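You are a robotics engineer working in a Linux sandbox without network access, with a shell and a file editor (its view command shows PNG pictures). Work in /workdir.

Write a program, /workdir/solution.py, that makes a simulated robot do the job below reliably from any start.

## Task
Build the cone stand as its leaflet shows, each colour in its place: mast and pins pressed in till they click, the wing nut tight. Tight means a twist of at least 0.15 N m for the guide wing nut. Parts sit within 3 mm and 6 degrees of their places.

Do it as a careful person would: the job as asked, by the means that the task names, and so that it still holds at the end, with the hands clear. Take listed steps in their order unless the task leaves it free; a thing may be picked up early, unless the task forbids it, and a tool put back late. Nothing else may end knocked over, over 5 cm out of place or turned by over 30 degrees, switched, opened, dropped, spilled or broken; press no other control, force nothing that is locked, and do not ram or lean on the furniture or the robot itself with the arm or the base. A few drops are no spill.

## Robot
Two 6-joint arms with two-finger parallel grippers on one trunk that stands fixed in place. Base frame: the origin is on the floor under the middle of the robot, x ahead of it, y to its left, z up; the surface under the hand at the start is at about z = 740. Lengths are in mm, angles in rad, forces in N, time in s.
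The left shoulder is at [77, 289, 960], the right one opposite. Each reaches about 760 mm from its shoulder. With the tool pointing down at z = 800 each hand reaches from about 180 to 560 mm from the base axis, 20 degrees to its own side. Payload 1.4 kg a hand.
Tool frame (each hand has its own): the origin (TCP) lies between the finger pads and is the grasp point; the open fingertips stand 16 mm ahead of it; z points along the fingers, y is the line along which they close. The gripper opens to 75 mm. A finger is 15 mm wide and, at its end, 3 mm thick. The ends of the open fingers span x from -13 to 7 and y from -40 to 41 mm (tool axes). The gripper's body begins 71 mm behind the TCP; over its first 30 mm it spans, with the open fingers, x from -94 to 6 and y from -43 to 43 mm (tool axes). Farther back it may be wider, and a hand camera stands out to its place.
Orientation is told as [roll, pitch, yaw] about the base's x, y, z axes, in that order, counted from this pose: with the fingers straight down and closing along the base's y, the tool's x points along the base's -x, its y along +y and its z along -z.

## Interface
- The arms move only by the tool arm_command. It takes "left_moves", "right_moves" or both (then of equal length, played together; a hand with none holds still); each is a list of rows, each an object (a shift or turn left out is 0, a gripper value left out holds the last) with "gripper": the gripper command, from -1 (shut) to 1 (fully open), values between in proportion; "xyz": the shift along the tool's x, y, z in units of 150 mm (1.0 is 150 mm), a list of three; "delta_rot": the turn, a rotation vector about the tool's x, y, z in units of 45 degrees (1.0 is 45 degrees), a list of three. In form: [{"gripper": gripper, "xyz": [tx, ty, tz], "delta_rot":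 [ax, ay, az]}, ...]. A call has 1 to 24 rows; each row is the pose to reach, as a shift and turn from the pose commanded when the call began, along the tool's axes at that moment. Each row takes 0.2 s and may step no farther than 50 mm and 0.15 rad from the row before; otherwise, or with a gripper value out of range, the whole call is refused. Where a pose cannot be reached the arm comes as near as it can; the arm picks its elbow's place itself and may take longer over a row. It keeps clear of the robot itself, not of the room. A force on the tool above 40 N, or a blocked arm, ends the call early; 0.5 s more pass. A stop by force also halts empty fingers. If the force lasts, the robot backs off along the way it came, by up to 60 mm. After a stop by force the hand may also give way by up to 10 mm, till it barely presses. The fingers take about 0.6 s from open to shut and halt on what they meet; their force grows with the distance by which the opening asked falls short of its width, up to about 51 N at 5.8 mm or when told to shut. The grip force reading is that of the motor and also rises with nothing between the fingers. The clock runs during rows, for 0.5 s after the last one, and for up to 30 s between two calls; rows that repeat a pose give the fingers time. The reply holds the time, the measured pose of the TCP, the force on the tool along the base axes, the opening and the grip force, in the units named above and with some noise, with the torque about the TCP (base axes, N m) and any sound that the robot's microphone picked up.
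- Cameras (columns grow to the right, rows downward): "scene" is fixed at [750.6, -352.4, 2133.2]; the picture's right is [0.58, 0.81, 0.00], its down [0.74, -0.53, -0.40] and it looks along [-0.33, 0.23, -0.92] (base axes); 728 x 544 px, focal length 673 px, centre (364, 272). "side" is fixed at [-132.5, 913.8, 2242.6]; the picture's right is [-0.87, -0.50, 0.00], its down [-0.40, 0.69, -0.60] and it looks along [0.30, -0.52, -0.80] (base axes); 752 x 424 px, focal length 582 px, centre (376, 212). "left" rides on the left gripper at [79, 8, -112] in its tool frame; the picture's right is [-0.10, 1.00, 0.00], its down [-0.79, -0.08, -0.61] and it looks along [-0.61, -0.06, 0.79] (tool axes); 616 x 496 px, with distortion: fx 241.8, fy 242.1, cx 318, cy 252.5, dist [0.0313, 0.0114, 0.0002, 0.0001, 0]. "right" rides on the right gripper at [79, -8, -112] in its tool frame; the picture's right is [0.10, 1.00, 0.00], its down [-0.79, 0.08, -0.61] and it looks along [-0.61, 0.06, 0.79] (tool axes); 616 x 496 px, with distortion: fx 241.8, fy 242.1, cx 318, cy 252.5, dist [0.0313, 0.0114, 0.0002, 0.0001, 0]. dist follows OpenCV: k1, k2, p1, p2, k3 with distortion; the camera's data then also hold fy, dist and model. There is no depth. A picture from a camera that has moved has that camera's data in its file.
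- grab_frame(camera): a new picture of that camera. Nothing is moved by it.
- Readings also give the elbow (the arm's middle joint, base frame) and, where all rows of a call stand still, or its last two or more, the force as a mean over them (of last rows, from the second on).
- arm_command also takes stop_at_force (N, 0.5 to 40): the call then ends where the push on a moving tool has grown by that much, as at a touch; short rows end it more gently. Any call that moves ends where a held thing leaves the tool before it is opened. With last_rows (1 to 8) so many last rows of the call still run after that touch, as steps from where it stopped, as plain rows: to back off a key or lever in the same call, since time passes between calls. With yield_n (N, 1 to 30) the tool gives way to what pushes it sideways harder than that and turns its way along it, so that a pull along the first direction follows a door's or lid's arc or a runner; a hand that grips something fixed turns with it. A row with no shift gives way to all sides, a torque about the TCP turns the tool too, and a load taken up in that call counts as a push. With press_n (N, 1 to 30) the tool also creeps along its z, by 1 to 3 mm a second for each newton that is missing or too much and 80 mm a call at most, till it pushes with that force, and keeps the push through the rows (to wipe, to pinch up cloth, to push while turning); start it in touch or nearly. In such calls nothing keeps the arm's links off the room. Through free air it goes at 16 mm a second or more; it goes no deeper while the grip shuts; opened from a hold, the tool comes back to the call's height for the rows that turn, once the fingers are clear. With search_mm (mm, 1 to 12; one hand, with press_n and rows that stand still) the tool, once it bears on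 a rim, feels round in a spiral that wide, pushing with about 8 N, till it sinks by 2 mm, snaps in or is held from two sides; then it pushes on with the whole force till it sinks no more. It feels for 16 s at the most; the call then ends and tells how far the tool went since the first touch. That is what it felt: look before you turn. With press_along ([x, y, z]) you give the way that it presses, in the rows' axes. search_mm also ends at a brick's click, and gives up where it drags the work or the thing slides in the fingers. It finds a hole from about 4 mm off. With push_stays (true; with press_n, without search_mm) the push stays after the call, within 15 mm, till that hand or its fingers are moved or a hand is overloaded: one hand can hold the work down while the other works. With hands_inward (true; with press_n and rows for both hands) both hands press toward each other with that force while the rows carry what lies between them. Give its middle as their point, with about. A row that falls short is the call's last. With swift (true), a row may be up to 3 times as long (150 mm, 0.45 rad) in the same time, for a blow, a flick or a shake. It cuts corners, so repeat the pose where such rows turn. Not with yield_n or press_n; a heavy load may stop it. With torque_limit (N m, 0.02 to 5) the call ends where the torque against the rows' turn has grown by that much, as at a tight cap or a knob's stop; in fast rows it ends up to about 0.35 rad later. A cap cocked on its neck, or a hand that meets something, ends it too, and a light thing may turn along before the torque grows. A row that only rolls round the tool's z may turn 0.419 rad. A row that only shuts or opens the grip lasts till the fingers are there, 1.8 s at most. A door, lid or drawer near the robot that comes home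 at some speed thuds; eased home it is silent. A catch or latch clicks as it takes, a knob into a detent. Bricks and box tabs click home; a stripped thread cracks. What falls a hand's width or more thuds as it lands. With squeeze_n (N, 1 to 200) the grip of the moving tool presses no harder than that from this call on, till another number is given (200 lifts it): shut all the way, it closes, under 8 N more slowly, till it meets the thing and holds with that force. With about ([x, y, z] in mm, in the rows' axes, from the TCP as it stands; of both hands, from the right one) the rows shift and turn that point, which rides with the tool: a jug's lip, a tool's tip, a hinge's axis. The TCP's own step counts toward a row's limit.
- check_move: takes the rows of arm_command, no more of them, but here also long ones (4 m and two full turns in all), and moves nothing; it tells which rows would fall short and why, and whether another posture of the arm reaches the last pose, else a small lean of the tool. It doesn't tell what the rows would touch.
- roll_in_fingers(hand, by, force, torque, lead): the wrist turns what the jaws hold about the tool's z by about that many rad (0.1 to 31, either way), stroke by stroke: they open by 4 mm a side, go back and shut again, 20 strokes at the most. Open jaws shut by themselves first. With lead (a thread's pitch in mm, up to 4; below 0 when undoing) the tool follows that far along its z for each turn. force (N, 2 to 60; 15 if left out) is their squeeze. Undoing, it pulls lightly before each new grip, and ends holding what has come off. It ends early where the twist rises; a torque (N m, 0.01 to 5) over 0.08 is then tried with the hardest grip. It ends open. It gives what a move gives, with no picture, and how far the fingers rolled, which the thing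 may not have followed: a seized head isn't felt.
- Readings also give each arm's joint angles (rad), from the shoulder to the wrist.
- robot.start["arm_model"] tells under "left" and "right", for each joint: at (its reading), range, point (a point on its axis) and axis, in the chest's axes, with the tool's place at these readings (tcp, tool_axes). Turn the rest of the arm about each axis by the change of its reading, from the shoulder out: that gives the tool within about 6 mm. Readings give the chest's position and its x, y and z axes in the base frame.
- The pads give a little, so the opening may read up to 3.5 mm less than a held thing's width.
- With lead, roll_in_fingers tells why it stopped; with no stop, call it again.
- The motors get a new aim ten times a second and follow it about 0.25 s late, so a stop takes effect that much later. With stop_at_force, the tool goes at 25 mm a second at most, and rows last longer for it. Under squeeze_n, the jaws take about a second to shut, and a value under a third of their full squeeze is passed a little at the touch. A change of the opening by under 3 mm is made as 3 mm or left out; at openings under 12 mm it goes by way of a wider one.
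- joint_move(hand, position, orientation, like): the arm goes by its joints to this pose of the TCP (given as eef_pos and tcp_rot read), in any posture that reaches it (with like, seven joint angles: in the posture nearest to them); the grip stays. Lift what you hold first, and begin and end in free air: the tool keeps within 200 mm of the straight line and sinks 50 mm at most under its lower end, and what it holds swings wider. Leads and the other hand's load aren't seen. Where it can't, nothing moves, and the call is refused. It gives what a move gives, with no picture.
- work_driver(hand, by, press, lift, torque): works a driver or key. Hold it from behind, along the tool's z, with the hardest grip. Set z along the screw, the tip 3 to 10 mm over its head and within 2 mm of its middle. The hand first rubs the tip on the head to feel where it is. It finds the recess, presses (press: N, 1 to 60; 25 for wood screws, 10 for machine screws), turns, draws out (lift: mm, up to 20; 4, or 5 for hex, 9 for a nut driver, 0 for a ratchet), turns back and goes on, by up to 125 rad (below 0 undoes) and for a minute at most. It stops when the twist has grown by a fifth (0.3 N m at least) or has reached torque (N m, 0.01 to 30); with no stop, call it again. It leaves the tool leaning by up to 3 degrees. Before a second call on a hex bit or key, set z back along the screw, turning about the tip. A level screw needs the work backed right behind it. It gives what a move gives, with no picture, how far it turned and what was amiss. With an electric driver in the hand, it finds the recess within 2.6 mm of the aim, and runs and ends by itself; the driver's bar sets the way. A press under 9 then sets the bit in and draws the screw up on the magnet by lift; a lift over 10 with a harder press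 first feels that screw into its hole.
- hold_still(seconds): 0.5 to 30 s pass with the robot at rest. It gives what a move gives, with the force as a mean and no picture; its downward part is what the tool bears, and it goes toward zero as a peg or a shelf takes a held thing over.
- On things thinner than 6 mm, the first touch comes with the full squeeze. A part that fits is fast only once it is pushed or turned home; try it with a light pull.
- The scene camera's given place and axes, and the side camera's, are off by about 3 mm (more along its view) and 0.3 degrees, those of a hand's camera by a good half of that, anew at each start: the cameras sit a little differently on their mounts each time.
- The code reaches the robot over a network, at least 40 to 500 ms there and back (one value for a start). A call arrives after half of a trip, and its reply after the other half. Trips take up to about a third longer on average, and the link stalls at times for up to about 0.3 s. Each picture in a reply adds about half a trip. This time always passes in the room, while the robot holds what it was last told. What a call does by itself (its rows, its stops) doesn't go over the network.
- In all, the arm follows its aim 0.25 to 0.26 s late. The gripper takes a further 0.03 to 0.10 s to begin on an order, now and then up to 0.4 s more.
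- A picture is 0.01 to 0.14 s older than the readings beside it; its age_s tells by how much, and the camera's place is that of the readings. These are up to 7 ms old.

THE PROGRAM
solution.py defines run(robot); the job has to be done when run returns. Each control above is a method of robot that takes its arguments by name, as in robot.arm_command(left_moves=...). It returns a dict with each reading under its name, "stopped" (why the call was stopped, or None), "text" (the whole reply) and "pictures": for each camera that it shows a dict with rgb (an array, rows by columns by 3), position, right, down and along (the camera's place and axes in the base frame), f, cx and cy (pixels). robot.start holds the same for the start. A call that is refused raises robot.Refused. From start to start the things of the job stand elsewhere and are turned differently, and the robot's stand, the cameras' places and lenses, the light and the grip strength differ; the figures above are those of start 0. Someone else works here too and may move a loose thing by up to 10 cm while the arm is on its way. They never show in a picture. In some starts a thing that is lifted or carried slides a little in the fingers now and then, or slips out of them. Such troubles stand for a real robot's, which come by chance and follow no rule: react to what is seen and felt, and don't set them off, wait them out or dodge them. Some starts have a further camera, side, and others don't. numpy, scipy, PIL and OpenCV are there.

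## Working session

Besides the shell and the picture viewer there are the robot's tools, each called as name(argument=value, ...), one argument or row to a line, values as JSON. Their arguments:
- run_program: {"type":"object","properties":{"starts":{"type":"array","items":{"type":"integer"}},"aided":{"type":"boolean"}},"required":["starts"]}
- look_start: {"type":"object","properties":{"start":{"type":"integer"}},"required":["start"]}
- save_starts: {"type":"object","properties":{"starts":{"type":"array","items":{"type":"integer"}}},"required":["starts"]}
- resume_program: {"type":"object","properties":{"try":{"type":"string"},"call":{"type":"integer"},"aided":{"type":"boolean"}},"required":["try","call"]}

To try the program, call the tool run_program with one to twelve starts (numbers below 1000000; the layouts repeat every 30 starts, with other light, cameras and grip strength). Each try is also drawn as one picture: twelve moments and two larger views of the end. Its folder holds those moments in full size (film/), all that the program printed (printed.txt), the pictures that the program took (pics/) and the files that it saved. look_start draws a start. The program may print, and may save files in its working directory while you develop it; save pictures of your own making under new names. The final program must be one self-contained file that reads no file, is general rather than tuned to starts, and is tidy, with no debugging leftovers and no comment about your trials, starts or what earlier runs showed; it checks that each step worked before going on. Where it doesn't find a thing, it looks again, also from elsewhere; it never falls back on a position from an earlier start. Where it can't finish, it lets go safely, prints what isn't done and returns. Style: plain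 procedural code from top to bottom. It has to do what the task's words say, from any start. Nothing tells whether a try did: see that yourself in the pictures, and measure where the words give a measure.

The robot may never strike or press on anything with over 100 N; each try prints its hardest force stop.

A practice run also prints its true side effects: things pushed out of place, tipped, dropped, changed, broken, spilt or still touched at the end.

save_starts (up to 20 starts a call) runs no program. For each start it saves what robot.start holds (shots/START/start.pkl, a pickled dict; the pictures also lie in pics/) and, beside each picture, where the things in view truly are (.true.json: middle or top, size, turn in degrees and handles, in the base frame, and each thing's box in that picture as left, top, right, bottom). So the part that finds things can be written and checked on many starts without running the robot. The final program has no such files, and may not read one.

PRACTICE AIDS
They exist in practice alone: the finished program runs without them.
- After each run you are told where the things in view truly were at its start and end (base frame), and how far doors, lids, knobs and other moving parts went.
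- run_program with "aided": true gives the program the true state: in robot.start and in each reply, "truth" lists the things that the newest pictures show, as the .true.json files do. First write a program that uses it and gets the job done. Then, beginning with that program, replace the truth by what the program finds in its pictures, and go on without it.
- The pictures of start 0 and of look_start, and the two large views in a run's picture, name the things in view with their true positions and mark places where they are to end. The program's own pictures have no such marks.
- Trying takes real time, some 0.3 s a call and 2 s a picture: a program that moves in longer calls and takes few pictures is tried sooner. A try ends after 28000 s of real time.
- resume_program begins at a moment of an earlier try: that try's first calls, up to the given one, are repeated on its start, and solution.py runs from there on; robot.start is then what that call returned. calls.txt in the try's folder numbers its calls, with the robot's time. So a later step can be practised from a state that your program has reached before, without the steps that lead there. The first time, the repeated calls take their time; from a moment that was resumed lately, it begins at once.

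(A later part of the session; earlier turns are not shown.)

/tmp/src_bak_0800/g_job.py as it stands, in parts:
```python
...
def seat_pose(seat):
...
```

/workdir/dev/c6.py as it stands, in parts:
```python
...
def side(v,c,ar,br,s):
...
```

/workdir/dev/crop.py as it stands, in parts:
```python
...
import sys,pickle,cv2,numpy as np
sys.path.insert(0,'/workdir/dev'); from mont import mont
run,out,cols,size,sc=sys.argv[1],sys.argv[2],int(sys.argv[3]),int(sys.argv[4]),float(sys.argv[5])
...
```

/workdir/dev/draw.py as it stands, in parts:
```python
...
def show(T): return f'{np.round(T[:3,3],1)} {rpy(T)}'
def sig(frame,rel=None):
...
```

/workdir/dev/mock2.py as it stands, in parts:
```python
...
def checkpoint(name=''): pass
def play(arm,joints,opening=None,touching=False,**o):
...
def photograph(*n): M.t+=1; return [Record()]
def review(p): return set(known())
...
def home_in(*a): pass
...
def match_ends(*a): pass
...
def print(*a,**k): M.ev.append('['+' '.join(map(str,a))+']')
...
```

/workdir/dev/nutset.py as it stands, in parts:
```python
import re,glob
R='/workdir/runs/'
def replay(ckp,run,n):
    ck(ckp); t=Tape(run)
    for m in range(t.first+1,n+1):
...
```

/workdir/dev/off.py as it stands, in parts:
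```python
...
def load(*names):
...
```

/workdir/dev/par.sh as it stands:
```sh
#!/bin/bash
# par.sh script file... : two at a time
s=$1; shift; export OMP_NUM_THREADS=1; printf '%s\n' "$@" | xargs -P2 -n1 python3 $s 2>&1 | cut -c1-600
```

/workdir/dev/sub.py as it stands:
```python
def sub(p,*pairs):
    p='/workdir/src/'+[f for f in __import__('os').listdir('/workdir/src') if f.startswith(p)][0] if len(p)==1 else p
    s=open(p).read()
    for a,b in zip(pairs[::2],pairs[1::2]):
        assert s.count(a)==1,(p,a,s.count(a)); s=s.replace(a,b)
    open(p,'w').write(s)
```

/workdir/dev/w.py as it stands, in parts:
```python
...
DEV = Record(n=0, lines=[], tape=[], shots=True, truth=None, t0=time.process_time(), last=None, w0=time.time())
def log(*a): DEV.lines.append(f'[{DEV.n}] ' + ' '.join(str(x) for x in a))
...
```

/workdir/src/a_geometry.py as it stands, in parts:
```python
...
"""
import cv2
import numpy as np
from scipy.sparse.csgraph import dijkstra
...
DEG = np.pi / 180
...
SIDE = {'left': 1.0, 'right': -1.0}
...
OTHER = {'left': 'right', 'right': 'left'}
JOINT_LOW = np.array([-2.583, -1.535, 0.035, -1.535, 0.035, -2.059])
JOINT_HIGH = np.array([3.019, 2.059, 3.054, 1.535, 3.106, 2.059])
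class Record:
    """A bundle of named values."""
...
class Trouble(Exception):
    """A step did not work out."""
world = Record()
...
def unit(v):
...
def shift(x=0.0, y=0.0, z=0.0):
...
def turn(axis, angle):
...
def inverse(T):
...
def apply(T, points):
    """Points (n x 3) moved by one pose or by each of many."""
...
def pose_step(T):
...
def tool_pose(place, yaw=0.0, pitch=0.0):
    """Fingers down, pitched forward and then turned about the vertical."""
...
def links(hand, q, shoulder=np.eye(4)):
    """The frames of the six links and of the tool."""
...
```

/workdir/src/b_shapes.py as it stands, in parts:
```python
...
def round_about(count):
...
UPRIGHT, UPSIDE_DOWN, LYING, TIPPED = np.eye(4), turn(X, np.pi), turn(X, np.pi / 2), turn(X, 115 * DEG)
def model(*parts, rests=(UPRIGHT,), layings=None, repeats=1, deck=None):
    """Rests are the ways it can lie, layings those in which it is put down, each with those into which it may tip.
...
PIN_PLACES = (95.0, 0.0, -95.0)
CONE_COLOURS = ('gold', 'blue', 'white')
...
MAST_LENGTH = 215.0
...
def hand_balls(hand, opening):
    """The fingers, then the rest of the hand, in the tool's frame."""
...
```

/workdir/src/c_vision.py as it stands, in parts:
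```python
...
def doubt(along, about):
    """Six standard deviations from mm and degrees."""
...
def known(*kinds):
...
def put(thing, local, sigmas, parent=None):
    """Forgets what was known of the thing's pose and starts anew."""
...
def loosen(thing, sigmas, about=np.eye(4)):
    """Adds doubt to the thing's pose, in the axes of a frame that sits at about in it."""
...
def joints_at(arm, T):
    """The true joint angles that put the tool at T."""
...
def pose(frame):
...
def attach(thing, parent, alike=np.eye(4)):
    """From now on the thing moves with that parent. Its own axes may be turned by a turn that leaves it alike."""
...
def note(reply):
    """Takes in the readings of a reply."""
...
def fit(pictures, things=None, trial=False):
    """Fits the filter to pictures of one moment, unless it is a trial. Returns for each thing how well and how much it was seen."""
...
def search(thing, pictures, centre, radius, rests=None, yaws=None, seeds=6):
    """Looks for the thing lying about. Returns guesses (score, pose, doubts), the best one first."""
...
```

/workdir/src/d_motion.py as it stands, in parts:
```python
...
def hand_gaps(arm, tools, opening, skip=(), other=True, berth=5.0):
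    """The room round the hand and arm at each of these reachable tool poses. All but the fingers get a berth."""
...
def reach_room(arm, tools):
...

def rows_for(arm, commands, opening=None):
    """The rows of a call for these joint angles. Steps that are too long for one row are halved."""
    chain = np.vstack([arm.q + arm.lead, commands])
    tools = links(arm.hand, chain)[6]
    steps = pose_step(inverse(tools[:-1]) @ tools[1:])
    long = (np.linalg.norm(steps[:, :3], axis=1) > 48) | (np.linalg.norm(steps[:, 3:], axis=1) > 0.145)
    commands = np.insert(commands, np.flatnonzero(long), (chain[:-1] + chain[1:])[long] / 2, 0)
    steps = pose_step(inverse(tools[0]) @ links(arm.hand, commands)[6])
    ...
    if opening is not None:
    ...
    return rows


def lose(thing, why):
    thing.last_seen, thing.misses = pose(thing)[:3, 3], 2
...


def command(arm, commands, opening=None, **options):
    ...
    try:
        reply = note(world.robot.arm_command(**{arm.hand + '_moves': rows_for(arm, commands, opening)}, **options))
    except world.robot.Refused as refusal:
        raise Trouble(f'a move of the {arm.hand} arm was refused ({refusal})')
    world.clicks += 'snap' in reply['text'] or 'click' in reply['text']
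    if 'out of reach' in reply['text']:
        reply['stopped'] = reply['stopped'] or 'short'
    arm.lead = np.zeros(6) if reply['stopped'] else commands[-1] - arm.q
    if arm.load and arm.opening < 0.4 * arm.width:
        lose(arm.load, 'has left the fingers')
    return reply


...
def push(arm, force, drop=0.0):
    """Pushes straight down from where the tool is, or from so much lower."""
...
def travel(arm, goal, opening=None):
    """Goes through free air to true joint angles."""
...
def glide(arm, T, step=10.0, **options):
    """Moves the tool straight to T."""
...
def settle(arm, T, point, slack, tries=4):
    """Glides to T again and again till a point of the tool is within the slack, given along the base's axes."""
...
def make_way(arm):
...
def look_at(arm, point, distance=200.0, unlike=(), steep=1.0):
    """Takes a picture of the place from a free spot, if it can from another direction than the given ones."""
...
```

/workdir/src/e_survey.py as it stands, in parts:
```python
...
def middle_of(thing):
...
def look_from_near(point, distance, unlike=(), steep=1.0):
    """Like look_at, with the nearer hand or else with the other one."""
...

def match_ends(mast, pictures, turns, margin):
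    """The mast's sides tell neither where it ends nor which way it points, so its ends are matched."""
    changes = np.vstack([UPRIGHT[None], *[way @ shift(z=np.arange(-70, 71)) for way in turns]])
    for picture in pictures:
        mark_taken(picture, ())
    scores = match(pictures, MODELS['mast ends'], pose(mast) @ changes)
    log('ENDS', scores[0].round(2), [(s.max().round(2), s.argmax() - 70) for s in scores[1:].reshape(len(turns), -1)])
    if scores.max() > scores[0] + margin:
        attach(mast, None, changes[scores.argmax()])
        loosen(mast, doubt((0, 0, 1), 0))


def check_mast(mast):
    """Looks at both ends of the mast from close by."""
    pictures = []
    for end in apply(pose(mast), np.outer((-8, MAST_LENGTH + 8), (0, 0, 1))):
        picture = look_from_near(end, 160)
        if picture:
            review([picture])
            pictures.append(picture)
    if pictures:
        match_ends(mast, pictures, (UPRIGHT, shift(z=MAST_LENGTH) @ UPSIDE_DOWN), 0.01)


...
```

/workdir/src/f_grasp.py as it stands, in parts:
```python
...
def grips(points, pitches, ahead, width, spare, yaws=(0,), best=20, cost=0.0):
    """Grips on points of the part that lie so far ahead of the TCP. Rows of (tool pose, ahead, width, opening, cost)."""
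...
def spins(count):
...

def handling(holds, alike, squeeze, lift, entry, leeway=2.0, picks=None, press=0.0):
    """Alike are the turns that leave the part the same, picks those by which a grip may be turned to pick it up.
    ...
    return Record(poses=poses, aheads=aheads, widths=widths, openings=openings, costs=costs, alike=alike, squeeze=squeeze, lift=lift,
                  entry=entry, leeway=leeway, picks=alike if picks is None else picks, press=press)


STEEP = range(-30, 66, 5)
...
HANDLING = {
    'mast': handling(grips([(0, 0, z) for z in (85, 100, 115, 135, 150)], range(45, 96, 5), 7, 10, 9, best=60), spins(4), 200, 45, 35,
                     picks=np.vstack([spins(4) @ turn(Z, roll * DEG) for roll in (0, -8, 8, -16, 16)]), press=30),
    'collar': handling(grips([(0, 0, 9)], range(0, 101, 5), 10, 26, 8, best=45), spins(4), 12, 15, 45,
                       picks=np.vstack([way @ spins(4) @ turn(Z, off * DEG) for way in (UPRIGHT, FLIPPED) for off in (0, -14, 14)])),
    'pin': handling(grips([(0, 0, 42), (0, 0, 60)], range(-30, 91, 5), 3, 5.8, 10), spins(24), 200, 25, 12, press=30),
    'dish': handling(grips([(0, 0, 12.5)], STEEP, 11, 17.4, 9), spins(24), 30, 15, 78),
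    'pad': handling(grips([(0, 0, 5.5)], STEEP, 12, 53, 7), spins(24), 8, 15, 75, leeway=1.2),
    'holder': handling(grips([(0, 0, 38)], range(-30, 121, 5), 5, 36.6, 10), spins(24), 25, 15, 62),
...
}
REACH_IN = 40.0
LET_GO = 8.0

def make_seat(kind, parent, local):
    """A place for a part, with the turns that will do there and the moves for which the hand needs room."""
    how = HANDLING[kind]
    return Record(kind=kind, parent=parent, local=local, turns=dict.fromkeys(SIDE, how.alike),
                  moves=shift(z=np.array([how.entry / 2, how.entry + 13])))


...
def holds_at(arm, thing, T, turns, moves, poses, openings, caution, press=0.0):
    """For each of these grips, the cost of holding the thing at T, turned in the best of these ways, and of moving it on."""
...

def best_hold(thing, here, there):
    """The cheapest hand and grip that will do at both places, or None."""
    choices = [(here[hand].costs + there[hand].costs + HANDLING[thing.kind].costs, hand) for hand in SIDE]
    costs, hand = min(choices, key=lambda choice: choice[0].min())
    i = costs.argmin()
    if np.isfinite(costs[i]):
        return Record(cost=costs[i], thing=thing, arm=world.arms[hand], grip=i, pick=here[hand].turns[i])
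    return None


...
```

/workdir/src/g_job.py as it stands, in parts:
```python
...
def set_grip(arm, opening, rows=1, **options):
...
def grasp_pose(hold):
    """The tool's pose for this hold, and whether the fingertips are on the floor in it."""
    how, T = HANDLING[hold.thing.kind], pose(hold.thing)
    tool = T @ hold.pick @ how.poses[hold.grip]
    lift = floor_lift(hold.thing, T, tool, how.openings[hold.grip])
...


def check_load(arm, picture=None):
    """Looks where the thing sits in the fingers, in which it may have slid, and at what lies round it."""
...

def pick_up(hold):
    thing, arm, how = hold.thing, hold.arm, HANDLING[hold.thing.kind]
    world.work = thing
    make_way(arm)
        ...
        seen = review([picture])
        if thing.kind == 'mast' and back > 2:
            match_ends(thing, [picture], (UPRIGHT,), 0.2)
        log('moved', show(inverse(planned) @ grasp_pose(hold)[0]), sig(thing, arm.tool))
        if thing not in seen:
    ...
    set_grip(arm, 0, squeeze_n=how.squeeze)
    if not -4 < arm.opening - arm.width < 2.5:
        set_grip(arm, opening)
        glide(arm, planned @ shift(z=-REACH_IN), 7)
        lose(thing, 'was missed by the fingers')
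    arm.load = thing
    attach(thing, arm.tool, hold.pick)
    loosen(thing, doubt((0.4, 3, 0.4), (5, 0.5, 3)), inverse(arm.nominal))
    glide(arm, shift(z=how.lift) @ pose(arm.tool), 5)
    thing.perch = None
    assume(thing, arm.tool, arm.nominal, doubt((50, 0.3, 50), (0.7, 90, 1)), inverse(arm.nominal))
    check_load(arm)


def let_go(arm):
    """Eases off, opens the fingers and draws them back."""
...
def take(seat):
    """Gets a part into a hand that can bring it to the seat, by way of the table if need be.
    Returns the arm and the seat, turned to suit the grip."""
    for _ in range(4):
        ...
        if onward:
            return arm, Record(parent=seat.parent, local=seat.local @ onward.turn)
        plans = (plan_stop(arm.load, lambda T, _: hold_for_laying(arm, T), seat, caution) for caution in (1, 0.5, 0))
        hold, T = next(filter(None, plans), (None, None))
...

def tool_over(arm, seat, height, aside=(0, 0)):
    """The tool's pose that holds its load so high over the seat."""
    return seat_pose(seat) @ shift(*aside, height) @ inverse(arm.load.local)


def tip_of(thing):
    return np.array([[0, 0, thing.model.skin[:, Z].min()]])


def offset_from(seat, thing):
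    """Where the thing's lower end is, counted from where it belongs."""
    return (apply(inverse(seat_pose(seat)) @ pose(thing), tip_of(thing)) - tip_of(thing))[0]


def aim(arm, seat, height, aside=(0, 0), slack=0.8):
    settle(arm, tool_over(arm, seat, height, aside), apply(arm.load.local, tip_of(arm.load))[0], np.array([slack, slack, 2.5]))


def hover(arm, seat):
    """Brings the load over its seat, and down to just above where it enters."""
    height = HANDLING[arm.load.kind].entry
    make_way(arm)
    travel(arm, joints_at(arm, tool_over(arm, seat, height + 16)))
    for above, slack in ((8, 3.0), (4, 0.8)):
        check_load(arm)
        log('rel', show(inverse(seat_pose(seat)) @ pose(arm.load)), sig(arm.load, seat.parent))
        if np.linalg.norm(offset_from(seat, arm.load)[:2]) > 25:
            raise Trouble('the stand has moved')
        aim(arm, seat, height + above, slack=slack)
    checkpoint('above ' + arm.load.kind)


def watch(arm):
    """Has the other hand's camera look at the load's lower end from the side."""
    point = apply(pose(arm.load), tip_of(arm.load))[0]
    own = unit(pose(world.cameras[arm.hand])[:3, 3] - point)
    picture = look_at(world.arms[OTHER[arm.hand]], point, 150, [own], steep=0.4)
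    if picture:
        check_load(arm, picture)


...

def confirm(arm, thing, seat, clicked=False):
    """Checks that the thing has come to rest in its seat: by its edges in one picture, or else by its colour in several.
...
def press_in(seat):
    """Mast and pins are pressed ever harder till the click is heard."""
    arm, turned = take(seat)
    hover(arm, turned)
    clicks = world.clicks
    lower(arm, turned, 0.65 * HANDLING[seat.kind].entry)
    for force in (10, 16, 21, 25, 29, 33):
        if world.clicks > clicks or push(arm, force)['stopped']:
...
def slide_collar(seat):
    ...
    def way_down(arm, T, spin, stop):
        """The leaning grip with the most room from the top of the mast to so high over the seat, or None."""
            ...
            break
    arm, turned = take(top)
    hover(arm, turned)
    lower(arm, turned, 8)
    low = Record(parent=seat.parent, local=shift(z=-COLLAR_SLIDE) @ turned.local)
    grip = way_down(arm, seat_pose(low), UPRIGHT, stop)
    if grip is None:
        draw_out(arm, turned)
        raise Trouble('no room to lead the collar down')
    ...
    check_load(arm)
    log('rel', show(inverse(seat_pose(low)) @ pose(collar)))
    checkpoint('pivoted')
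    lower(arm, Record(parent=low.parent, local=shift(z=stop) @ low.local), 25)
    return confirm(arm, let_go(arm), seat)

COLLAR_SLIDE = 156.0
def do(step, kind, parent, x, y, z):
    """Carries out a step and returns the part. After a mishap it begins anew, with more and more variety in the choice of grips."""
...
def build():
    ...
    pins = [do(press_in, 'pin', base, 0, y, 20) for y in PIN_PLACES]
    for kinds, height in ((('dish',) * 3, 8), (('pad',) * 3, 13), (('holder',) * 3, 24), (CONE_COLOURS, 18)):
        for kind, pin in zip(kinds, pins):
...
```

View /tmp/m.png

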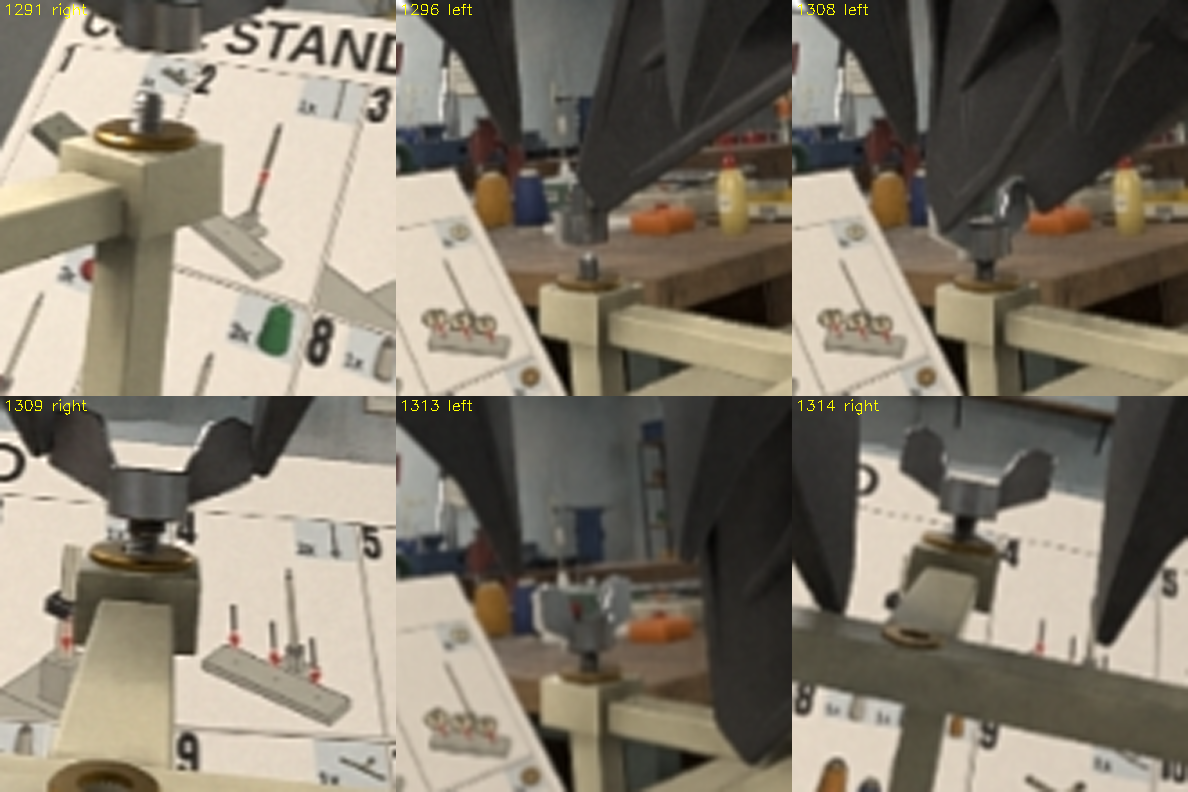

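```bash
cd /workdir && cat > /tmp/e5.py <<'EOF'
import sys; sys.path.insert(0,'/workdir/dev')
from sub import sub
s=open('/workdir/src/d_motion.py').read()
a=s.index('def rows_for'); b=s.index('def lose')
s=s[:a]+'''def in_short_steps(arm, commands):
    """Steps that are too long for one row are halved."""
    chain = np.vstack([arm.q + arm.lead, commands])
    tools = links(arm.hand, chain)[6]
    steps = pose_step(inverse(tools[:-1]) @ tools[1:])
    long = (np.linalg.norm(steps[:, :3], axis=1) > 48) | (np.linalg.norm(steps[:, 3:], axis=1) > 0.145)
    return np.insert(commands, np.flatnonzero(long), (chain[:-1] + chain[1:])[long] / 2, 0)


def rows_for(arm, commands, opening=None):
    """The rows of a call for these joint angles."""
    steps = pose_step(inverse(links(arm.hand, arm.q + arm.lead)[6]) @ links(arm.hand, commands)[6])
    rows = [{'xyz': (step[:3] / 150).tolist(), 'delta_rot': (step[3:] / (np.pi / 4)).tolist()} for step in steps]
    if opening is not None:
        rows[0]['gripper'] = float(np.clip(opening / 37.5 - 1, -1, 1))
    return rows


'''+s[b:]
open('/workdir/src/d_motion.py','w').write(s)
sub('a','import cv2\n','import re\n\nimport cv2\n')
sub('d','''    try:
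        reply = note(''','''    commands = in_short_steps(arm, commands)
    try:
        reply = note(''',
'''    if 'out of reach' in reply['text']:
        reply['stopped'] = reply['stopped'] or 'short'
    arm.lead = np.zeros(6) if reply['stopped'] else commands[-1] - arm.q
''','''    short = re.search(r'out of reach.*?row (\\d+)', reply['text'])
    last = min(int(short.group(1)), len(commands)) - 1 if short else -1
    arm.lead = np.zeros(6) if reply['stopped'] else np.clip(commands[last], JOINT_LOW, JOINT_HIGH) - arm.q
    reply['stopped'] = reply['stopped'] or bool(short)
''')
sub('e','''    if scores.max() > scores[0] + margin:
        attach(mast, None, changes[scores.argmax()])
        loosen(mast, doubt((0, 0, 1), 0))
''','''    attach(mast, None, changes[scores.argmax()])
    loosen(mast, doubt((0, 0, 1), 0))
    return changes[scores.argmax()]
''','''def match_ends(mast, pictures, turns, margin):
    """The mast's sides tell neither where it ends nor which way it points, so its ends are matched."""
    changes = np.vstack([UPRIGHT[None], *[way @ shift(z=np.arange(-70, 71)) for way in turns]])
''','''def match_ends(mast, pictures):
    """The mast's sides tell neither where it ends nor which way it points, so its ends are matched. Returns the change."""
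    changes = np.vstack([way @ shift(z=np.arange(-70, 71)) for way in (UPRIGHT, shift(z=MAST_LENGTH) @ UPSIDE_DOWN)])
''',"    log('ENDS', scores[0].round(2), [(s.max().round(2), s.argmax() - 70) for s in scores[1:].reshape(len(turns), -1)])\n",
"    log('ENDS', *['%.2f@%d' % (s.max(), s.argmax() - 70) for s in scores.reshape(2, -1)])\n",
'''    """Looks at both ends of the mast from close by."""
    pictures = []
    for end in apply(pose(mast), np.outer((-8, MAST_LENGTH + 8), (0, 0, 1))):
        picture = look_from_near(end, 160)
        if picture:
            review([picture])
            pictures.append(picture)
    if pictures:
        match_ends(mast, pictures, (UPRIGHT, shift(z=MAST_LENGTH) @ UPSIDE_DOWN), 0.01)
''','''    """Looks at both ends of the mast from close by, till they are where they are thought to be."""
    for _ in range(3):
        pictures = []
        for end in apply(pose(mast), np.outer((-8, MAST_LENGTH + 8), (0, 0, 1))):
            picture = look_from_near(end, 160)
            if picture:
                review([picture])
                pictures.append(picture)
        if not pictures or abs(match_ends(mast, pictures)[Z, 3]) < 5:
            return
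''')
sub('f',"    return Record(kind=kind, parent=parent, local=local, turns=dict.fromkeys(SIDE, how.alike),\n","    return Record(kind=kind, parent=parent, local=local, turn=UPRIGHT, turns=dict.fromkeys(SIDE, how.alike),\n",
"grips([(0, 0, 5.5)], STEEP, 12, 53, 7), spins(24), 8,","grips([(0, 0, 3)], STEEP, 6, 53, 7), spins(24), 8,")
s=open('/workdir/src/g_job.py').read()
a=s.index('def tool_over'); b=s.index('def confirm')
s=s[:a]+'''def tool_over(arm, seat, height, aside=(0, 0)):
    """The tool's pose that holds its load so high over the seat."""
    return seat_pose(seat) @ shift(*aside, height) @ seat.turn @ inverse(arm.load.local)


def tip_of(thing):
    return np.array([[0, 0, thing.model.skin[:, Z].min()]])


def offset_from(seat, thing):
    """Where the thing's lower end is, counted from where it belongs."""
    return (apply(inverse(seat_pose(seat)) @ pose(thing), tip_of(thing)) - tip_of(thing))[0]


def aim(arm, seat, height, aside=(0, 0), slack=0.8):
    settle(arm, tool_over(arm, seat, height, aside), apply(arm.load.local, tip_of(arm.load))[0], np.array([slack, slack, 2.5]))


# A soft arm slides forward as it meets something, so the tries close round a seat begin behind it.
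ASIDE = np.vstack([[0, 0, 0], 1.4 * round_about(6)[[3, 4, 2, 5, 1, 0]],
                   2.8 * round_about(10)[[5, 7, 3, 6, 4, 8, 2, 9, 1, 0]]])[:, :2] - (0.6, 0)


def hover(arm, seat):
    """Brings the load over its seat, and down to just above where it enters."""
    height = HANDLING[seat.kind].entry
    make_way(arm)
    travel(arm, joints_at(arm, tool_over(arm, seat, height + 16)))
    for above, slack in ((8, 3.0), (4, HANDLING[seat.kind].slack)):
        check_load(arm)
        log('rel', offset_from(seat, arm.load), sig(arm.load, seat.parent))
        if np.linalg.norm(offset_from(seat, arm.load)[:2]) > 25:
            raise Trouble('the stand has moved')
        aim(arm, seat, height + above, ASIDE[0], slack)
    checkpoint('above ' + arm.load.kind)


def watch(arm):
    """Has the other hand's camera look at the load's lower end from the side."""
    point = apply(pose(arm.load), tip_of(arm.load))[0]
    own = unit(pose(world.cameras[arm.hand])[:3, 3] - point)
    picture = look_at(world.arms[OTHER[arm.hand]], point, 150, [own], steep=0.4)
    if picture:
        check_load(arm, picture)


def sink(arm, seat, aside, force, bottom=-1.0):
    """Slides the load down as far as a push of this force takes it. Returns its height over the seat."""
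    height = offset_from(seat, arm.load)[Z]
    entry = HANDLING[seat.kind].entry
    drop = max(height - entry, 1.5) + 2.5
    while height > bottom:
        drop = min(height + 4, drop)
        glide(arm, tool_over(arm, seat, height - drop, aside), 4, touching=True)
        free = height - offset_from(seat, arm.load)[Z] > 0.6 * drop
        if not free:
            push(arm, force, 1)
        if not free and force > 5:
            push(arm, 0)
        before, (*aside, height) = height, offset_from(seat, arm.load)
        drop = 5 if height > entry - 4 else 15 if free and height > 25 else 10
        log('   sink', np.r_[aside, height])
        if before - height < 2:
            break
    return height


def lower(arm, seat, enough, force=3.0, bottom=-1.0):
    """Lowers the load to its seat. Where it catches, it is lifted a little and tried again close by."""
    height = sink(arm, seat, ASIDE[0], force, bottom)
    for count, aside in enumerate(ASIDE):
        if height < enough:
            return
        glide(arm, shift(z=4) @ pose(arm.tool), 4)
        if count in (0, 7):
            loosen(seat.parent, doubt(0, (0.7, 0.7, 0)) * (seat.parent is not world.base))
            watch(arm)
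            log('rel', offset_from(seat, arm.load), sig(arm.load, seat.parent))
        aim(arm, seat, offset_from(seat, arm.load)[Z], aside, 0.6)
        height = sink(arm, seat, aside, force, bottom)
    draw_out(arm, seat)
    raise Trouble(f'the {seat.kind} does not go into its place')


def draw_out(arm, seat):
    glide(arm, shift(z=HANDLING[seat.kind].entry + 12 - offset_from(seat, arm.load)[Z]) @ pose(arm.tool), 5)


'''+s[b:]
s=s.replace('''        if thing.kind == 'mast' and back > 2:
            match_ends(thing, [picture], (UPRIGHT,), 0.2)
''','')
s=s.replace('''    Returns the arm and the seat, turned to suit the grip."""''','''    Returns the arm, and notes in the seat by which turn it suits the grip."""''')
s=s.replace('''            return arm, Record(parent=seat.parent, local=seat.local @ onward.turn)
''','''            seat.turn = onward.turn
            return arm
''')
s=s.replace('''    arm, turned = take(seat)
    hover(arm, turned)
    clicks = world.clicks
    lower(arm, turned, 0.65 * HANDLING[seat.kind].entry)
    for force in (10, 16, 21, 25, 29, 33):''','''    arm = take(seat)
    hover(arm, seat)
    clicks = world.clicks
    entered = 0.72 * HANDLING[seat.kind].entry
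    lower(arm, seat, entered, 8, 5)
    for force in (13, 17, 21, 25, 29, 33):''')
s=s.replace('''    arm, turned = take(seat)
    hover(arm, turned)
    lower(arm, turned, max(5, 0.3 * HANDLING[seat.kind].entry))''','''    arm = take(seat)
    hover(arm, seat)
    lower(arm, seat, max(5, 0.3 * HANDLING[seat.kind].entry))''')
s=s.replace('''    arm, turned = take(top)
    hover(arm, turned)
    lower(arm, turned, 8)
    low = Record(parent=seat.parent, local=shift(z=-COLLAR_SLIDE) @ turned.local)
    grip = way_down(arm, seat_pose(low), UPRIGHT, stop)
    if grip is None:
        draw_out(arm, turned)''','''    arm = take(top)
    hover(arm, top)
    lower(arm, top, 8)
    low = make_seat('collar', seat.parent, shift(z=stop) @ seat.local)
    low.turn = top.turn
    grip = way_down(arm, seat_pose(seat), low.turn, stop)
    if grip is None:
        draw_out(arm, top)''')
s=s.replace("    lower(arm, Record(parent=low.parent, local=shift(z=stop) @ low.local), 25)\n","    lower(arm, low, 25)\n")
s=s.replace("    log('rel', show(inverse(seat_pose(low)) @ pose(collar)))\n","    log('rel', offset_from(low, collar))\n")
open('/workdir/src/g_job.py','w').write(s)
sub('f',"picks=None, press=0.0):","picks=None, press=0.0, slack=0.8):","press=press)","press=press, slack=slack)")
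EOF
python3 /tmp/e5.py; for s in 39; do sed -n '/STEP collar/,/STEP pin/p' runs/032_start$s/log.txt | grep -E "PLAN|sink|TROUBLE|CONFIRM|stop|HUNT" | awk '{ if ($2=="sink") {gsub(/[\[\]]/," "); printf "%s ", $5} else printf "\n%s ", substr($0,1,100)}' | cut -c1-350; done; sed -n '/STEP holder/,/STEP nut/p' runs/032_start39/log.txt | grep -E "PLAN|sink|TROUBLE|CONFIRM|STOP|HUNT" | awk '{ if ($2=="sink") {gsub(/[\[\]]/," "); printf "%s ", $5} else printf "\n%s ", substr($0,1,75)}' | cut -c1-250
```

```text
[65] PLAN collar left 9 1.2 [ 311.7 -169.5  766. ] [-167.6   41.4  110.8] 
[67] TROUBLE the collar is not where it was 
[68] HUNT collar 
[78] PLAN collar right 14 1.3 [ 312.3 -180.5  761.4] [-180.    42.2  -90.7] 43.44 44.33 36.5 29.61 23.88 24.11 24.5 23.47 24.33 24.4 24.35 23.91 23.52 23.76 19.13 11.69 2.7 -2.64 
[165] stop 0 grip [-8.4  0.  14.6] [180.  62. 180.] had [-10.6   0.1  13.2] [179.8  68.3 179.6] 41.28 35.66 22.55 13.24 3.92 -1.56 
[180] CONFIRM collar 0.91/52 0.56 [ 0.7 -0.2 -1.3] [ 0.1 -1.2  0.3] [0.68 0.4  0.55 0.91 1.73 1.56] 

[946] PLAN holder right 12 1.0 [ 433.4 -267.7  790.8] [-179.8   29.9 -173.  59.51 53.25 39.37 27.19 12.73 5.88 4.85 
[978] CONFIRM holder 0.88/140 0.80 [0.3 0.6 5.8] [-1.3  1.8  0.4] [0.47 0.5 
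[984] CONFIRM holder 0.84/154 0.86 [-0.2 -0.4  5.9] [-1.2  1.5 -0.8] [0.38  
[986] CONFIRM holder 0.87/157 0.95 [-0.2 -0.5  5.6] [-0.9  1.4  1.5] [0.32  
[987] PLAN holder right 12 0.9 [ 506.  -421.7  782.8] [179.9  29.9 158.5] 58.59 55.11 40.6 26.24 12.27 2.87 -0.64 -0.97 
[1017] CONFIRM holder 0.84/138 0.84 [ 0.7  0.2 -0. ] [-0.3  0.8 -0.5] [0.47 
[1018] PLAN holder right 11 0.9 [ 640.1 -295.2  782.8] [179.9  24.9 175.1] 60.39 55.31 41.22 26.9 9.58 0.35 -0.42 
[1049] CONFIRM holder 0.83/138 0.96 [0.6 0.5 0.6] [-0.9  1.   1. ] [0.53 0. 
[1050] PLAN gold left 10 0.6 [424.1 369.3 834.2] [ 180.    20.1 -173.5] 67.92 64.31 50.2 36.77 23.02 14.15 11.46 1.04 -0.35 
[1084] CONFIRM gold 0.68/274 0.76 [-0.2 -0.3  0.1] [ 0.2  0.6 -0.1] [0.58 0 
[1085] PLAN blue left 13 0.7 [619.  358.7 833.7] [ 179.8   35.3 -175.9] 65.25 57.55 45.61 34.13 22.31 12.44 5.01 -0.03 0.02 
[1120] CONFIRM blue 0.60/259 0.73 [-0.  -0.6  2.9] [-1.1 -1.5 -0.3] [0.54 0 
[1121] PLAN white right 17 0.9 [271.1 333.6 833.7] [ 179.5   55.1 -103.2] 61.59 54.25 42.82 31.17 18.3 9.35 2.59 -0.08 -0.3 
[1155] CONFIRM white 0.69/156 0.78 [-0.7  1.9  2.7] [ 0.2 -1.1  0.1] [0.47  
[1156] PLAN guide left 2 2.4 [305.7  -6.2 770.1] [179.9 -10.4   6.4] 
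[1167] STOP [336.2 267.  740. ] [  0.   0. -30.] 
[1181] PLAN guide left 14 1.6 [333.8 268.8 756.7] [180.   40.3 150.2] 
[1190] STOP [486.2 348.  740. ] [ 0.  0. 30.] 
[1202] PLAN guide left 15 1.5 [480.1 344.1 755.2] [-179.8   45.  -149.9] 18.8 15.15 4.01 -1.54 
[1230] CONFIRM guide 0.68/344 0.60 [ 0.  -0.1  0.8] [-3.8 -5.   1. ] [0.48  
[1231] PLAN washer left 16 1.2 [ 282.6 -280.9  766.8] [179.5  50.6 120.1] 7.21 4.05 3.64 
[1263] CONFIRM washer 0.85/34 0.29 [-0.   0.1 -0.3] [-0.2 -1.5  0. ] [0.6   
```

```bash
cd /workdir && cat > /tmp/e6.py <<'EOF'
import sys; sys.path.insert(0,'/workdir/dev')
from sub import sub
sub('f',"return Record(cost=costs[i], thing=thing, arm=world.arms[hand], grip=i, pick=here[hand].turns[i])",
"return Record(cost=costs[i], thing=thing, arm=world.arms[hand], how=how, grip=i, pick=here[hand].turns[i])",
'''def best_hold(thing, here, there):
    """The cheapest hand and grip that will do at both places, or None."""
    choices = [(here[hand].costs + there[hand].costs + HANDLING[thing.kind].costs, hand) for hand in SIDE]
''','''def best_hold(thing, here, there, how=None):
    """The cheapest hand and grip that will do at both places, or None."""
    how = how or HANDLING[thing.kind]
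    choices = [(here[hand].costs + there[hand].costs + how.costs, hand) for hand in SIDE]
''',
"REACH_IN = 40.0\n",'''TWIST = handling(grips([(0, 0, 12)], range(-90, 91, 10), 7, 34.7, 7, (90,), 0)
                 + grips([(0, 0, 5.5)], range(-90, 91, 10), 11, 14.2, 7, (0, -12, 12), 0, 0.4), spins(2), 200, 0, 0)
REACH_IN = 40.0
''')
s=open('/workdir/src/g_job.py').read()
s=s.replace("    how, T = HANDLING[hold.thing.kind], pose(hold.thing)\n","    how, T = hold.how, pose(hold.thing)\n")
s=s.replace('''def pick_up(hold):
    thing, arm, how = hold.thing, hold.arm, HANDLING[hold.thing.kind]
''','''def close_on(hold):
    """Reaches for the thing, keeping an eye on it, and shuts the fingers on it."""
    thing, arm, how = hold.thing, hold.arm, hold.how
''')
s=s.replace('''        lose(thing, 'was missed by the fingers')
    arm.load = thing
''','''        lose(thing, 'was missed by the fingers')


def pick_up(hold):
    thing, arm, how = hold.thing, hold.arm, hold.how
    close_on(hold)
    arm.load = thing
''')
s=s.replace("if not -4 < arm.opening - arm.width < 2.5:","if not -4 - 6 * (thing.kind == 'pad') < arm.opening - arm.width < 2.5:")
a=s.index('def do(')
open('/workdir/src/g_job.py','w').write(s[:a].rstrip('\n')+'\n')
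open('/workdir/src/i_run.py','w').write('\n\n# ---------------------------------------------------------------- the job\n\n'+s[a:].replace("(('pad',) * 3, 13)","(('pad',) * 3, 11)").replace("(CONE_COLOURS, 18)","(CONE_COLOURS, 17)"))
open('/workdir/src/h_nut.py','w').write('''

# ---------------------------------------------------------------- the wing nut
# No hand can stand upright over the stud, so the nut is set on, run down with a fingertip and then twisted tight.

FINGERTIP = np.array([1.5, 0, 15.0])
STIR_RADIUS = 13.5
STIR_HEIGHT = 12.5
TIGHT = 0.4  # N m as read, the friction of the joints included


def about_stud(seat, tool, angles):
    """The tool's poses as it turns about the stud."""
    return seat_pose(seat) @ turn(Z, angles) @ inverse(seat_pose(seat)) @ tool


def start_thread(seat):
    """Sets the nut on the stud and turns it in as far as the wrist goes. A light pull tells whether the thread has taken."""
    seat.turns = dict.fromkeys(SIDE, spins(36))
    seat.moves = [shift(z=8), shift(z=21), turn(Z, -20 * DEG) @ shift(z=5), turn(Z, -40 * DEG) @ shift(z=5)]
    arm = take(seat)
    hover(arm, seat)
    watch(arm)
    make_way(arm)
    for aside in ASIDE:
        aim(arm, seat, 11, aside, 0.6)
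        checkpoint('aimed')
        sink(arm, seat, aside, 3, 5)
        tools = about_stud(seat, pose(arm.tool), -np.arange(0, 91, 5) * DEG)
        tools = tools[np.cumprod(reach_room(arm, tools) > 0.02) > 0]
        tools = tools[np.cumprod(hand_gaps(arm, tools, arm.opening, (arm.load, *known('washer', 'mast'))) > 0) > 0]
        if len(tools):
            play(arm, joints_at(arm, tools), touching=True, force=3)
        push(arm, 0)
        low = offset_from(seat, arm.load)
        glide(arm, shift(z=7) @ pose(arm.tool), 3, touching=True)
        log('PULL', 5 * len(tools), low, offset_from(seat, arm.load))
        if offset_from(seat, arm.load)[Z] < low[Z] + 3.5:
            nut = let_go(arm)
            attach(nut, seat.parent)
            nut.built = True
            return nut
    raise Trouble('the nut does not take the thread')


def stirring_tools(seat, leans, angles):
    """The tool's poses with the shut fingertips so far round the stud."""
    return seat_pose(seat) @ shift(STIR_RADIUS * np.cos(angles), STIR_RADIUS * np.sin(angles), STIR_HEIGHT) @ leans @ shift(*-FINGERTIP)


def plan_stirring(nut, seat):
    """The arm and the lean of its tool for going round the stud. The fingers must rise steeply enough to clear the other wing."""
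    yaws, pitches, rolls = (a.ravel() * DEG for a in np.meshgrid(range(0, 360, 15), range(0, 70, 5), range(0, 360, 30)))
    leans = tool_pose((0, 0, 0), yaws, pitches) @ turn(Z, rolls)
    balls = hand_balls('left', 0)
    centres = apply(leans, balls[:, :3] - FINGERTIP)
    out = np.linalg.norm(centres[..., :2], axis=-1)
    slopes = np.where((out > 12) & (out < 45), (centres[..., Z] - balls[:, 3]) / (out + 1e-6), 1.2).min(1)
    plans = []
    for arm in world.arms.values():
        tools = stirring_tools(seat, leans, np.arange(4)[:, None] * np.pi / 2)
        room = reach_room(arm, np.concatenate([tools, shift(z=22) @ tools])).min(0)
        costs = np.where(room > 0.02, 0.04 / (abs(room) + 0.03) - 2 * slopes + world.variety * world.random.random(len(room)), np.inf)
        for i in np.argsort(costs)[:25]:
            if np.isfinite(costs[i]) and hand_gaps(arm, tools[:, i], 0, (nut,), other=False).min() > 3:
                plans.append((costs[i], arm, leans[i], slopes[i], room[i], yaws[i], pitches[i], rolls[i]))
    if not plans:
        raise Trouble('no hand gets to the nut')
    best = min(plans, key=lambda plan: plan[0])
    log('STIR', best[1].hand, np.array(best[3:5]), np.array(best[5:]) / DEG)
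    return best[1:3]


def wing_angle(nut, seat):
    wing = (inverse(seat_pose(seat)) @ pose(nut))[:, X]
    return np.arctan2(wing[Y], wing[X])


def run_down(nut, seat):
    """Pushes a wing round and round with the shut fingertips till they are held back."""
    arm, lean = plan_stirring(nut, seat)
    angle = wing_angle(nut, seat) + np.pi / 2
    make_way(arm)
    arm.opening = 0.0
    travel(arm, joints_at(arm, shift(z=22) @ stirring_tools(seat, lean, angle)), 0)
    review(photograph(arm.hand))
    glide(arm, shift(z=10) @ stirring_tools(seat, lean, angle), 5)
    settle(arm, stirring_tools(seat, lean, angle), FINGERTIP, np.full(3, 2.0))
    checkpoint('stir')
    for count in range(48):
        angles = angle - np.array([1, 2, 3, 4, 5, 6, 6]) * 15 * DEG
        angle = angles[-1]
        tools = stirring_tools(seat, lean, angles)
        play(arm, joints_at(arm, tools), touching=True)
        tip, wanted = (apply(inverse(seat_pose(seat)) @ T, FINGERTIP[None])[0] for T in (pose(arm.tool), tools[-1]))
        log('   stir', count, 'r %.1f lag %.0f z %.1f' % (np.hypot(*tip[:2]), (np.arctan2(tip[Y], tip[X]) - angle + np.pi) % (2 * np.pi) / DEG - 180, tip[Z]))
        if count % 4 == 3 and STIR_PICTURES:
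            photograph(arm.hand)
        if np.linalg.norm((tip - wanted)[:2]) > 6:
            break
    angle = np.arctan2(tip[Y], tip[X])
    glide(arm, stirring_tools(seat, lean, angle + 20 * DEG), 3)
    glide(arm, shift(z=22) @ pose(arm.tool), 5)
    put(nut, seat.local @ turn(Z, angle - 25 * DEG), doubt((0.4, 0.4, 1), (0.5, 0.5, 12)), seat.parent)
    checkpoint('stirred')


STIR_PICTURES = True


def twist_tight(nut, seat):
    """Grips the nut and turns it little by little. Returns whether it got tight."""
    moves = turn(Z, -np.array([12, 25]) * DEG)
    for caution in (1, 0.5, 0):
        holds = {hand: holds_at(arm, nut, pose(nut), TWIST.picks, moves, TWIST.poses, TWIST.openings, caution) for hand, arm in world.arms.items()}
        hold = best_hold(nut, holds, holds, TWIST)
        if hold:
            break
    else:
        raise Trouble('no hand gets a grip on the nut')
    arm = hold.arm
    log('TWIST', arm.hand, hold.grip, '%.1f' % hold.cost)
    close_on(hold)
    checkpoint('gripped')
    start, twist = pose(arm.tool), 0.0
    for tool in about_stud(seat, start, -np.arange(2, 90, 2) * DEG)[:, None]:
        if twist > TIGHT or reach_room(arm, tool)[0] < 0.01 or hand_gaps(arm, tool, arm.opening, (nut, *known('washer', 'mast')))[0] < -1:
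            break
        play(arm, joints_at(arm, tool), touching=True)
        twist = (arm.moment + np.cross((pose(arm.tool) - seat_pose(seat))[:3, 3] / 1000, arm.force))[Z]
        turned = pose_step(pose(arm.tool) @ inverse(start))[5]
        log('   twist %.2f turned %.1f of %.0f' % (twist, turned / DEG, pose_step(tool[0] @ inverse(start))[5] / DEG))
    checkpoint('twisted')
    nut.local = nut.local @ turn(Z, pose_step(pose(arm.tool) @ inverse(start))[5])
    push(arm, 0)
    set_grip(arm, TWIST.openings[hold.grip])
    glide(arm, pose(arm.tool) @ shift(z=-REACH_IN), 7)
    return twist > TIGHT


def screw_on(seat):
    nut = start_thread(seat)
    checkpoint('started')
    run_down(nut, seat)
    picture = look_from_near(middle_of(nut), 135, steep=0.7)
    fit([picture], [other for other in known() if other is not nut])
    home_in(nut, [picture], doubt((0.3, 0.3, 1.5), (0.5, 0.5, 20)))
    fit([picture], [nut])
    log('NUT', show(inverse(seat_pose(seat)) @ pose(nut)))
    twist_tight(nut, seat)
    photograph('left', 'right')
    return nut
''')
EOF
python3 /tmp/e6.py; cat > /tmp/p.py <<'EOF'
import sys; sys.path.insert(0,'/workdir/dev'); import rp,time
DEV.shots=False
for path in sys.argv[1:]:
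    t=ck(path); world.variety=0
    for x in world.things: x.perch=None; x.misses=0
    K=lambda k:[x for x in world.things if x.kind==k][0]
    mast,nut=K('mast'),K('nut'); put(mast,shift(75,0,11),np.zeros(6),world.base); put(K('guide'),shift(z=215),np.zeros(6),mast); put(K('washer'),shift(z=227),np.zeros(6),mast)
    for c,y in zip(CONE_COLOURS,PIN_PLACES): put(K(c),shift(0,y,37),np.zeros(6),world.base)
    seat=make_seat('nut',mast,shift(z=229)); put(nut,seat.local,np.zeros(6),mast); t0=time.time()
    try: plan_stirring(nut,seat)
    except Trouble as e: log(e)
    o=[DEV.lines[-1][5:],'%.0fs'%(time.time()-t0)]
    for a in range(0,180,15):
        nut.local=seat.local@turn(Z,a*DEG)
        for caution in (1,0):
            holds={hand: holds_at(arm, nut, pose(nut), TWIST.picks, turn(Z,-np.array([12,25])*DEG), TWIST.poses, TWIST.openings, caution) for hand, arm in world.arms.items()}
            h=best_hold(nut,holds,holds,TWIST)
            if h: break
        o.append('%s%s%d%s'%(h.arm.hand[0],'TH'[h.grip>18],h.grip%19*10-90,'' if caution else '!') if h else '--')
    print(path.split('/')[-2],pose(mast)[:2,3].round(),*o)
EOF
ls runs/029_start*/ck_00[12]*.bin | tr '\n' ' ' | cut -c1-50; dev/par.sh /tmp/p.py $(head -8 worlds/list)
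```

```text
runs/029_start1/ck_0019.bin runs/029_start10/ck_00
Traceback (most recent call last):
  File "/tmp/p.py", line 19, in <module>
    o.append('%s%s%d%s'%(h.arm.hand[0],'TH'[h.grip>18],h.grip%19*10-90,'' if caution else '!') if h else '--')
                                       ~~~~^^^^^^^^^^^
TypeError: string indices must be integers, not 'numpy.bool'
Traceback (most recent call last):
  File "/tmp/p.py", line 19, in <module>
    o.append('%s%s%d%s'%(h.arm.hand[0],'TH'[h.grip>18],h.grip%19*10-90,'' if caution else '!') if h else '--')
                                       ~~~~^^^^^^^^^^^
TypeError: string indices must be integers, not 'numpy.bool'
Traceback (most recent call last):
  File "/tmp/p.py", line 19, in <module>
    o.append('%s%s%d%s'%(h.arm.hand[0],'TH'[h.grip>18],h.grip%19*10-90,'' if caution else '!') if h else '--')
                                       ~~~~^^^^^^^^^^^
TypeError: string indices must be integers, not 'numpy.bool'
Traceback (most recent call last):
  File "/tmp/p.py", line 19, in <module>
    o.append('%s%s%d%s'%(h.arm.hand[0],'TH'[h.grip>18],h.grip%19*10-90,'' if caution else '!') if h else '--')
                                       ~~~~^^^^^^^^^^^
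TypeError: string indices must be integers, not 'numpy.bool'
Traceback (most recent call last):
  File "/tmp/p.py", line 19, in <module>
    o.append('%s%s%d%s'%(h.arm.hand[0],'TH'[h.grip>18],h.grip%19*10-90,'' if caution else '!') if h else '--')
                                       ~~~~^^^^^^^^^^^
TypeError: string indices must be integers, not 'numpy.bool'
Traceback (most recent call last):
  File "/tmp/p.py", line 19, in <module>
    o.append('%s%s%d%s'%(h.arm.hand[0],'TH'[h.grip>18],h.grip%19*10-90,'' if caution else '!') if h else '--')
                                       ~~~~^^^^^^^^^^^
TypeError: string indices must be integers, not 'numpy.bool'
Traceback (most recent call last):
  File "/tmp/p.py", line 19, in <module>
    o.append('%s%s%d%s'%(h.arm.hand[0],'TH'[h.grip>18],h.grip%19*10-90,'' if caution else '!') if h else '--')
                                       ~~~~^^^^^^^^^^^
TypeError: string indices must be integers, not 'numpy.bool'
Traceback (most recent call last):
  File "/tmp/p.py", line 19, in <module>
    o.append('%s%s%d%s'%(h.arm.hand[0],'TH'[h.grip>18],h.grip%19*10-90,'' if caution else '!') if h else '--')
                                       ~~~~^^^^^^^^^^^
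TypeError: string indices must be integers, not 'numpy.bool'
```

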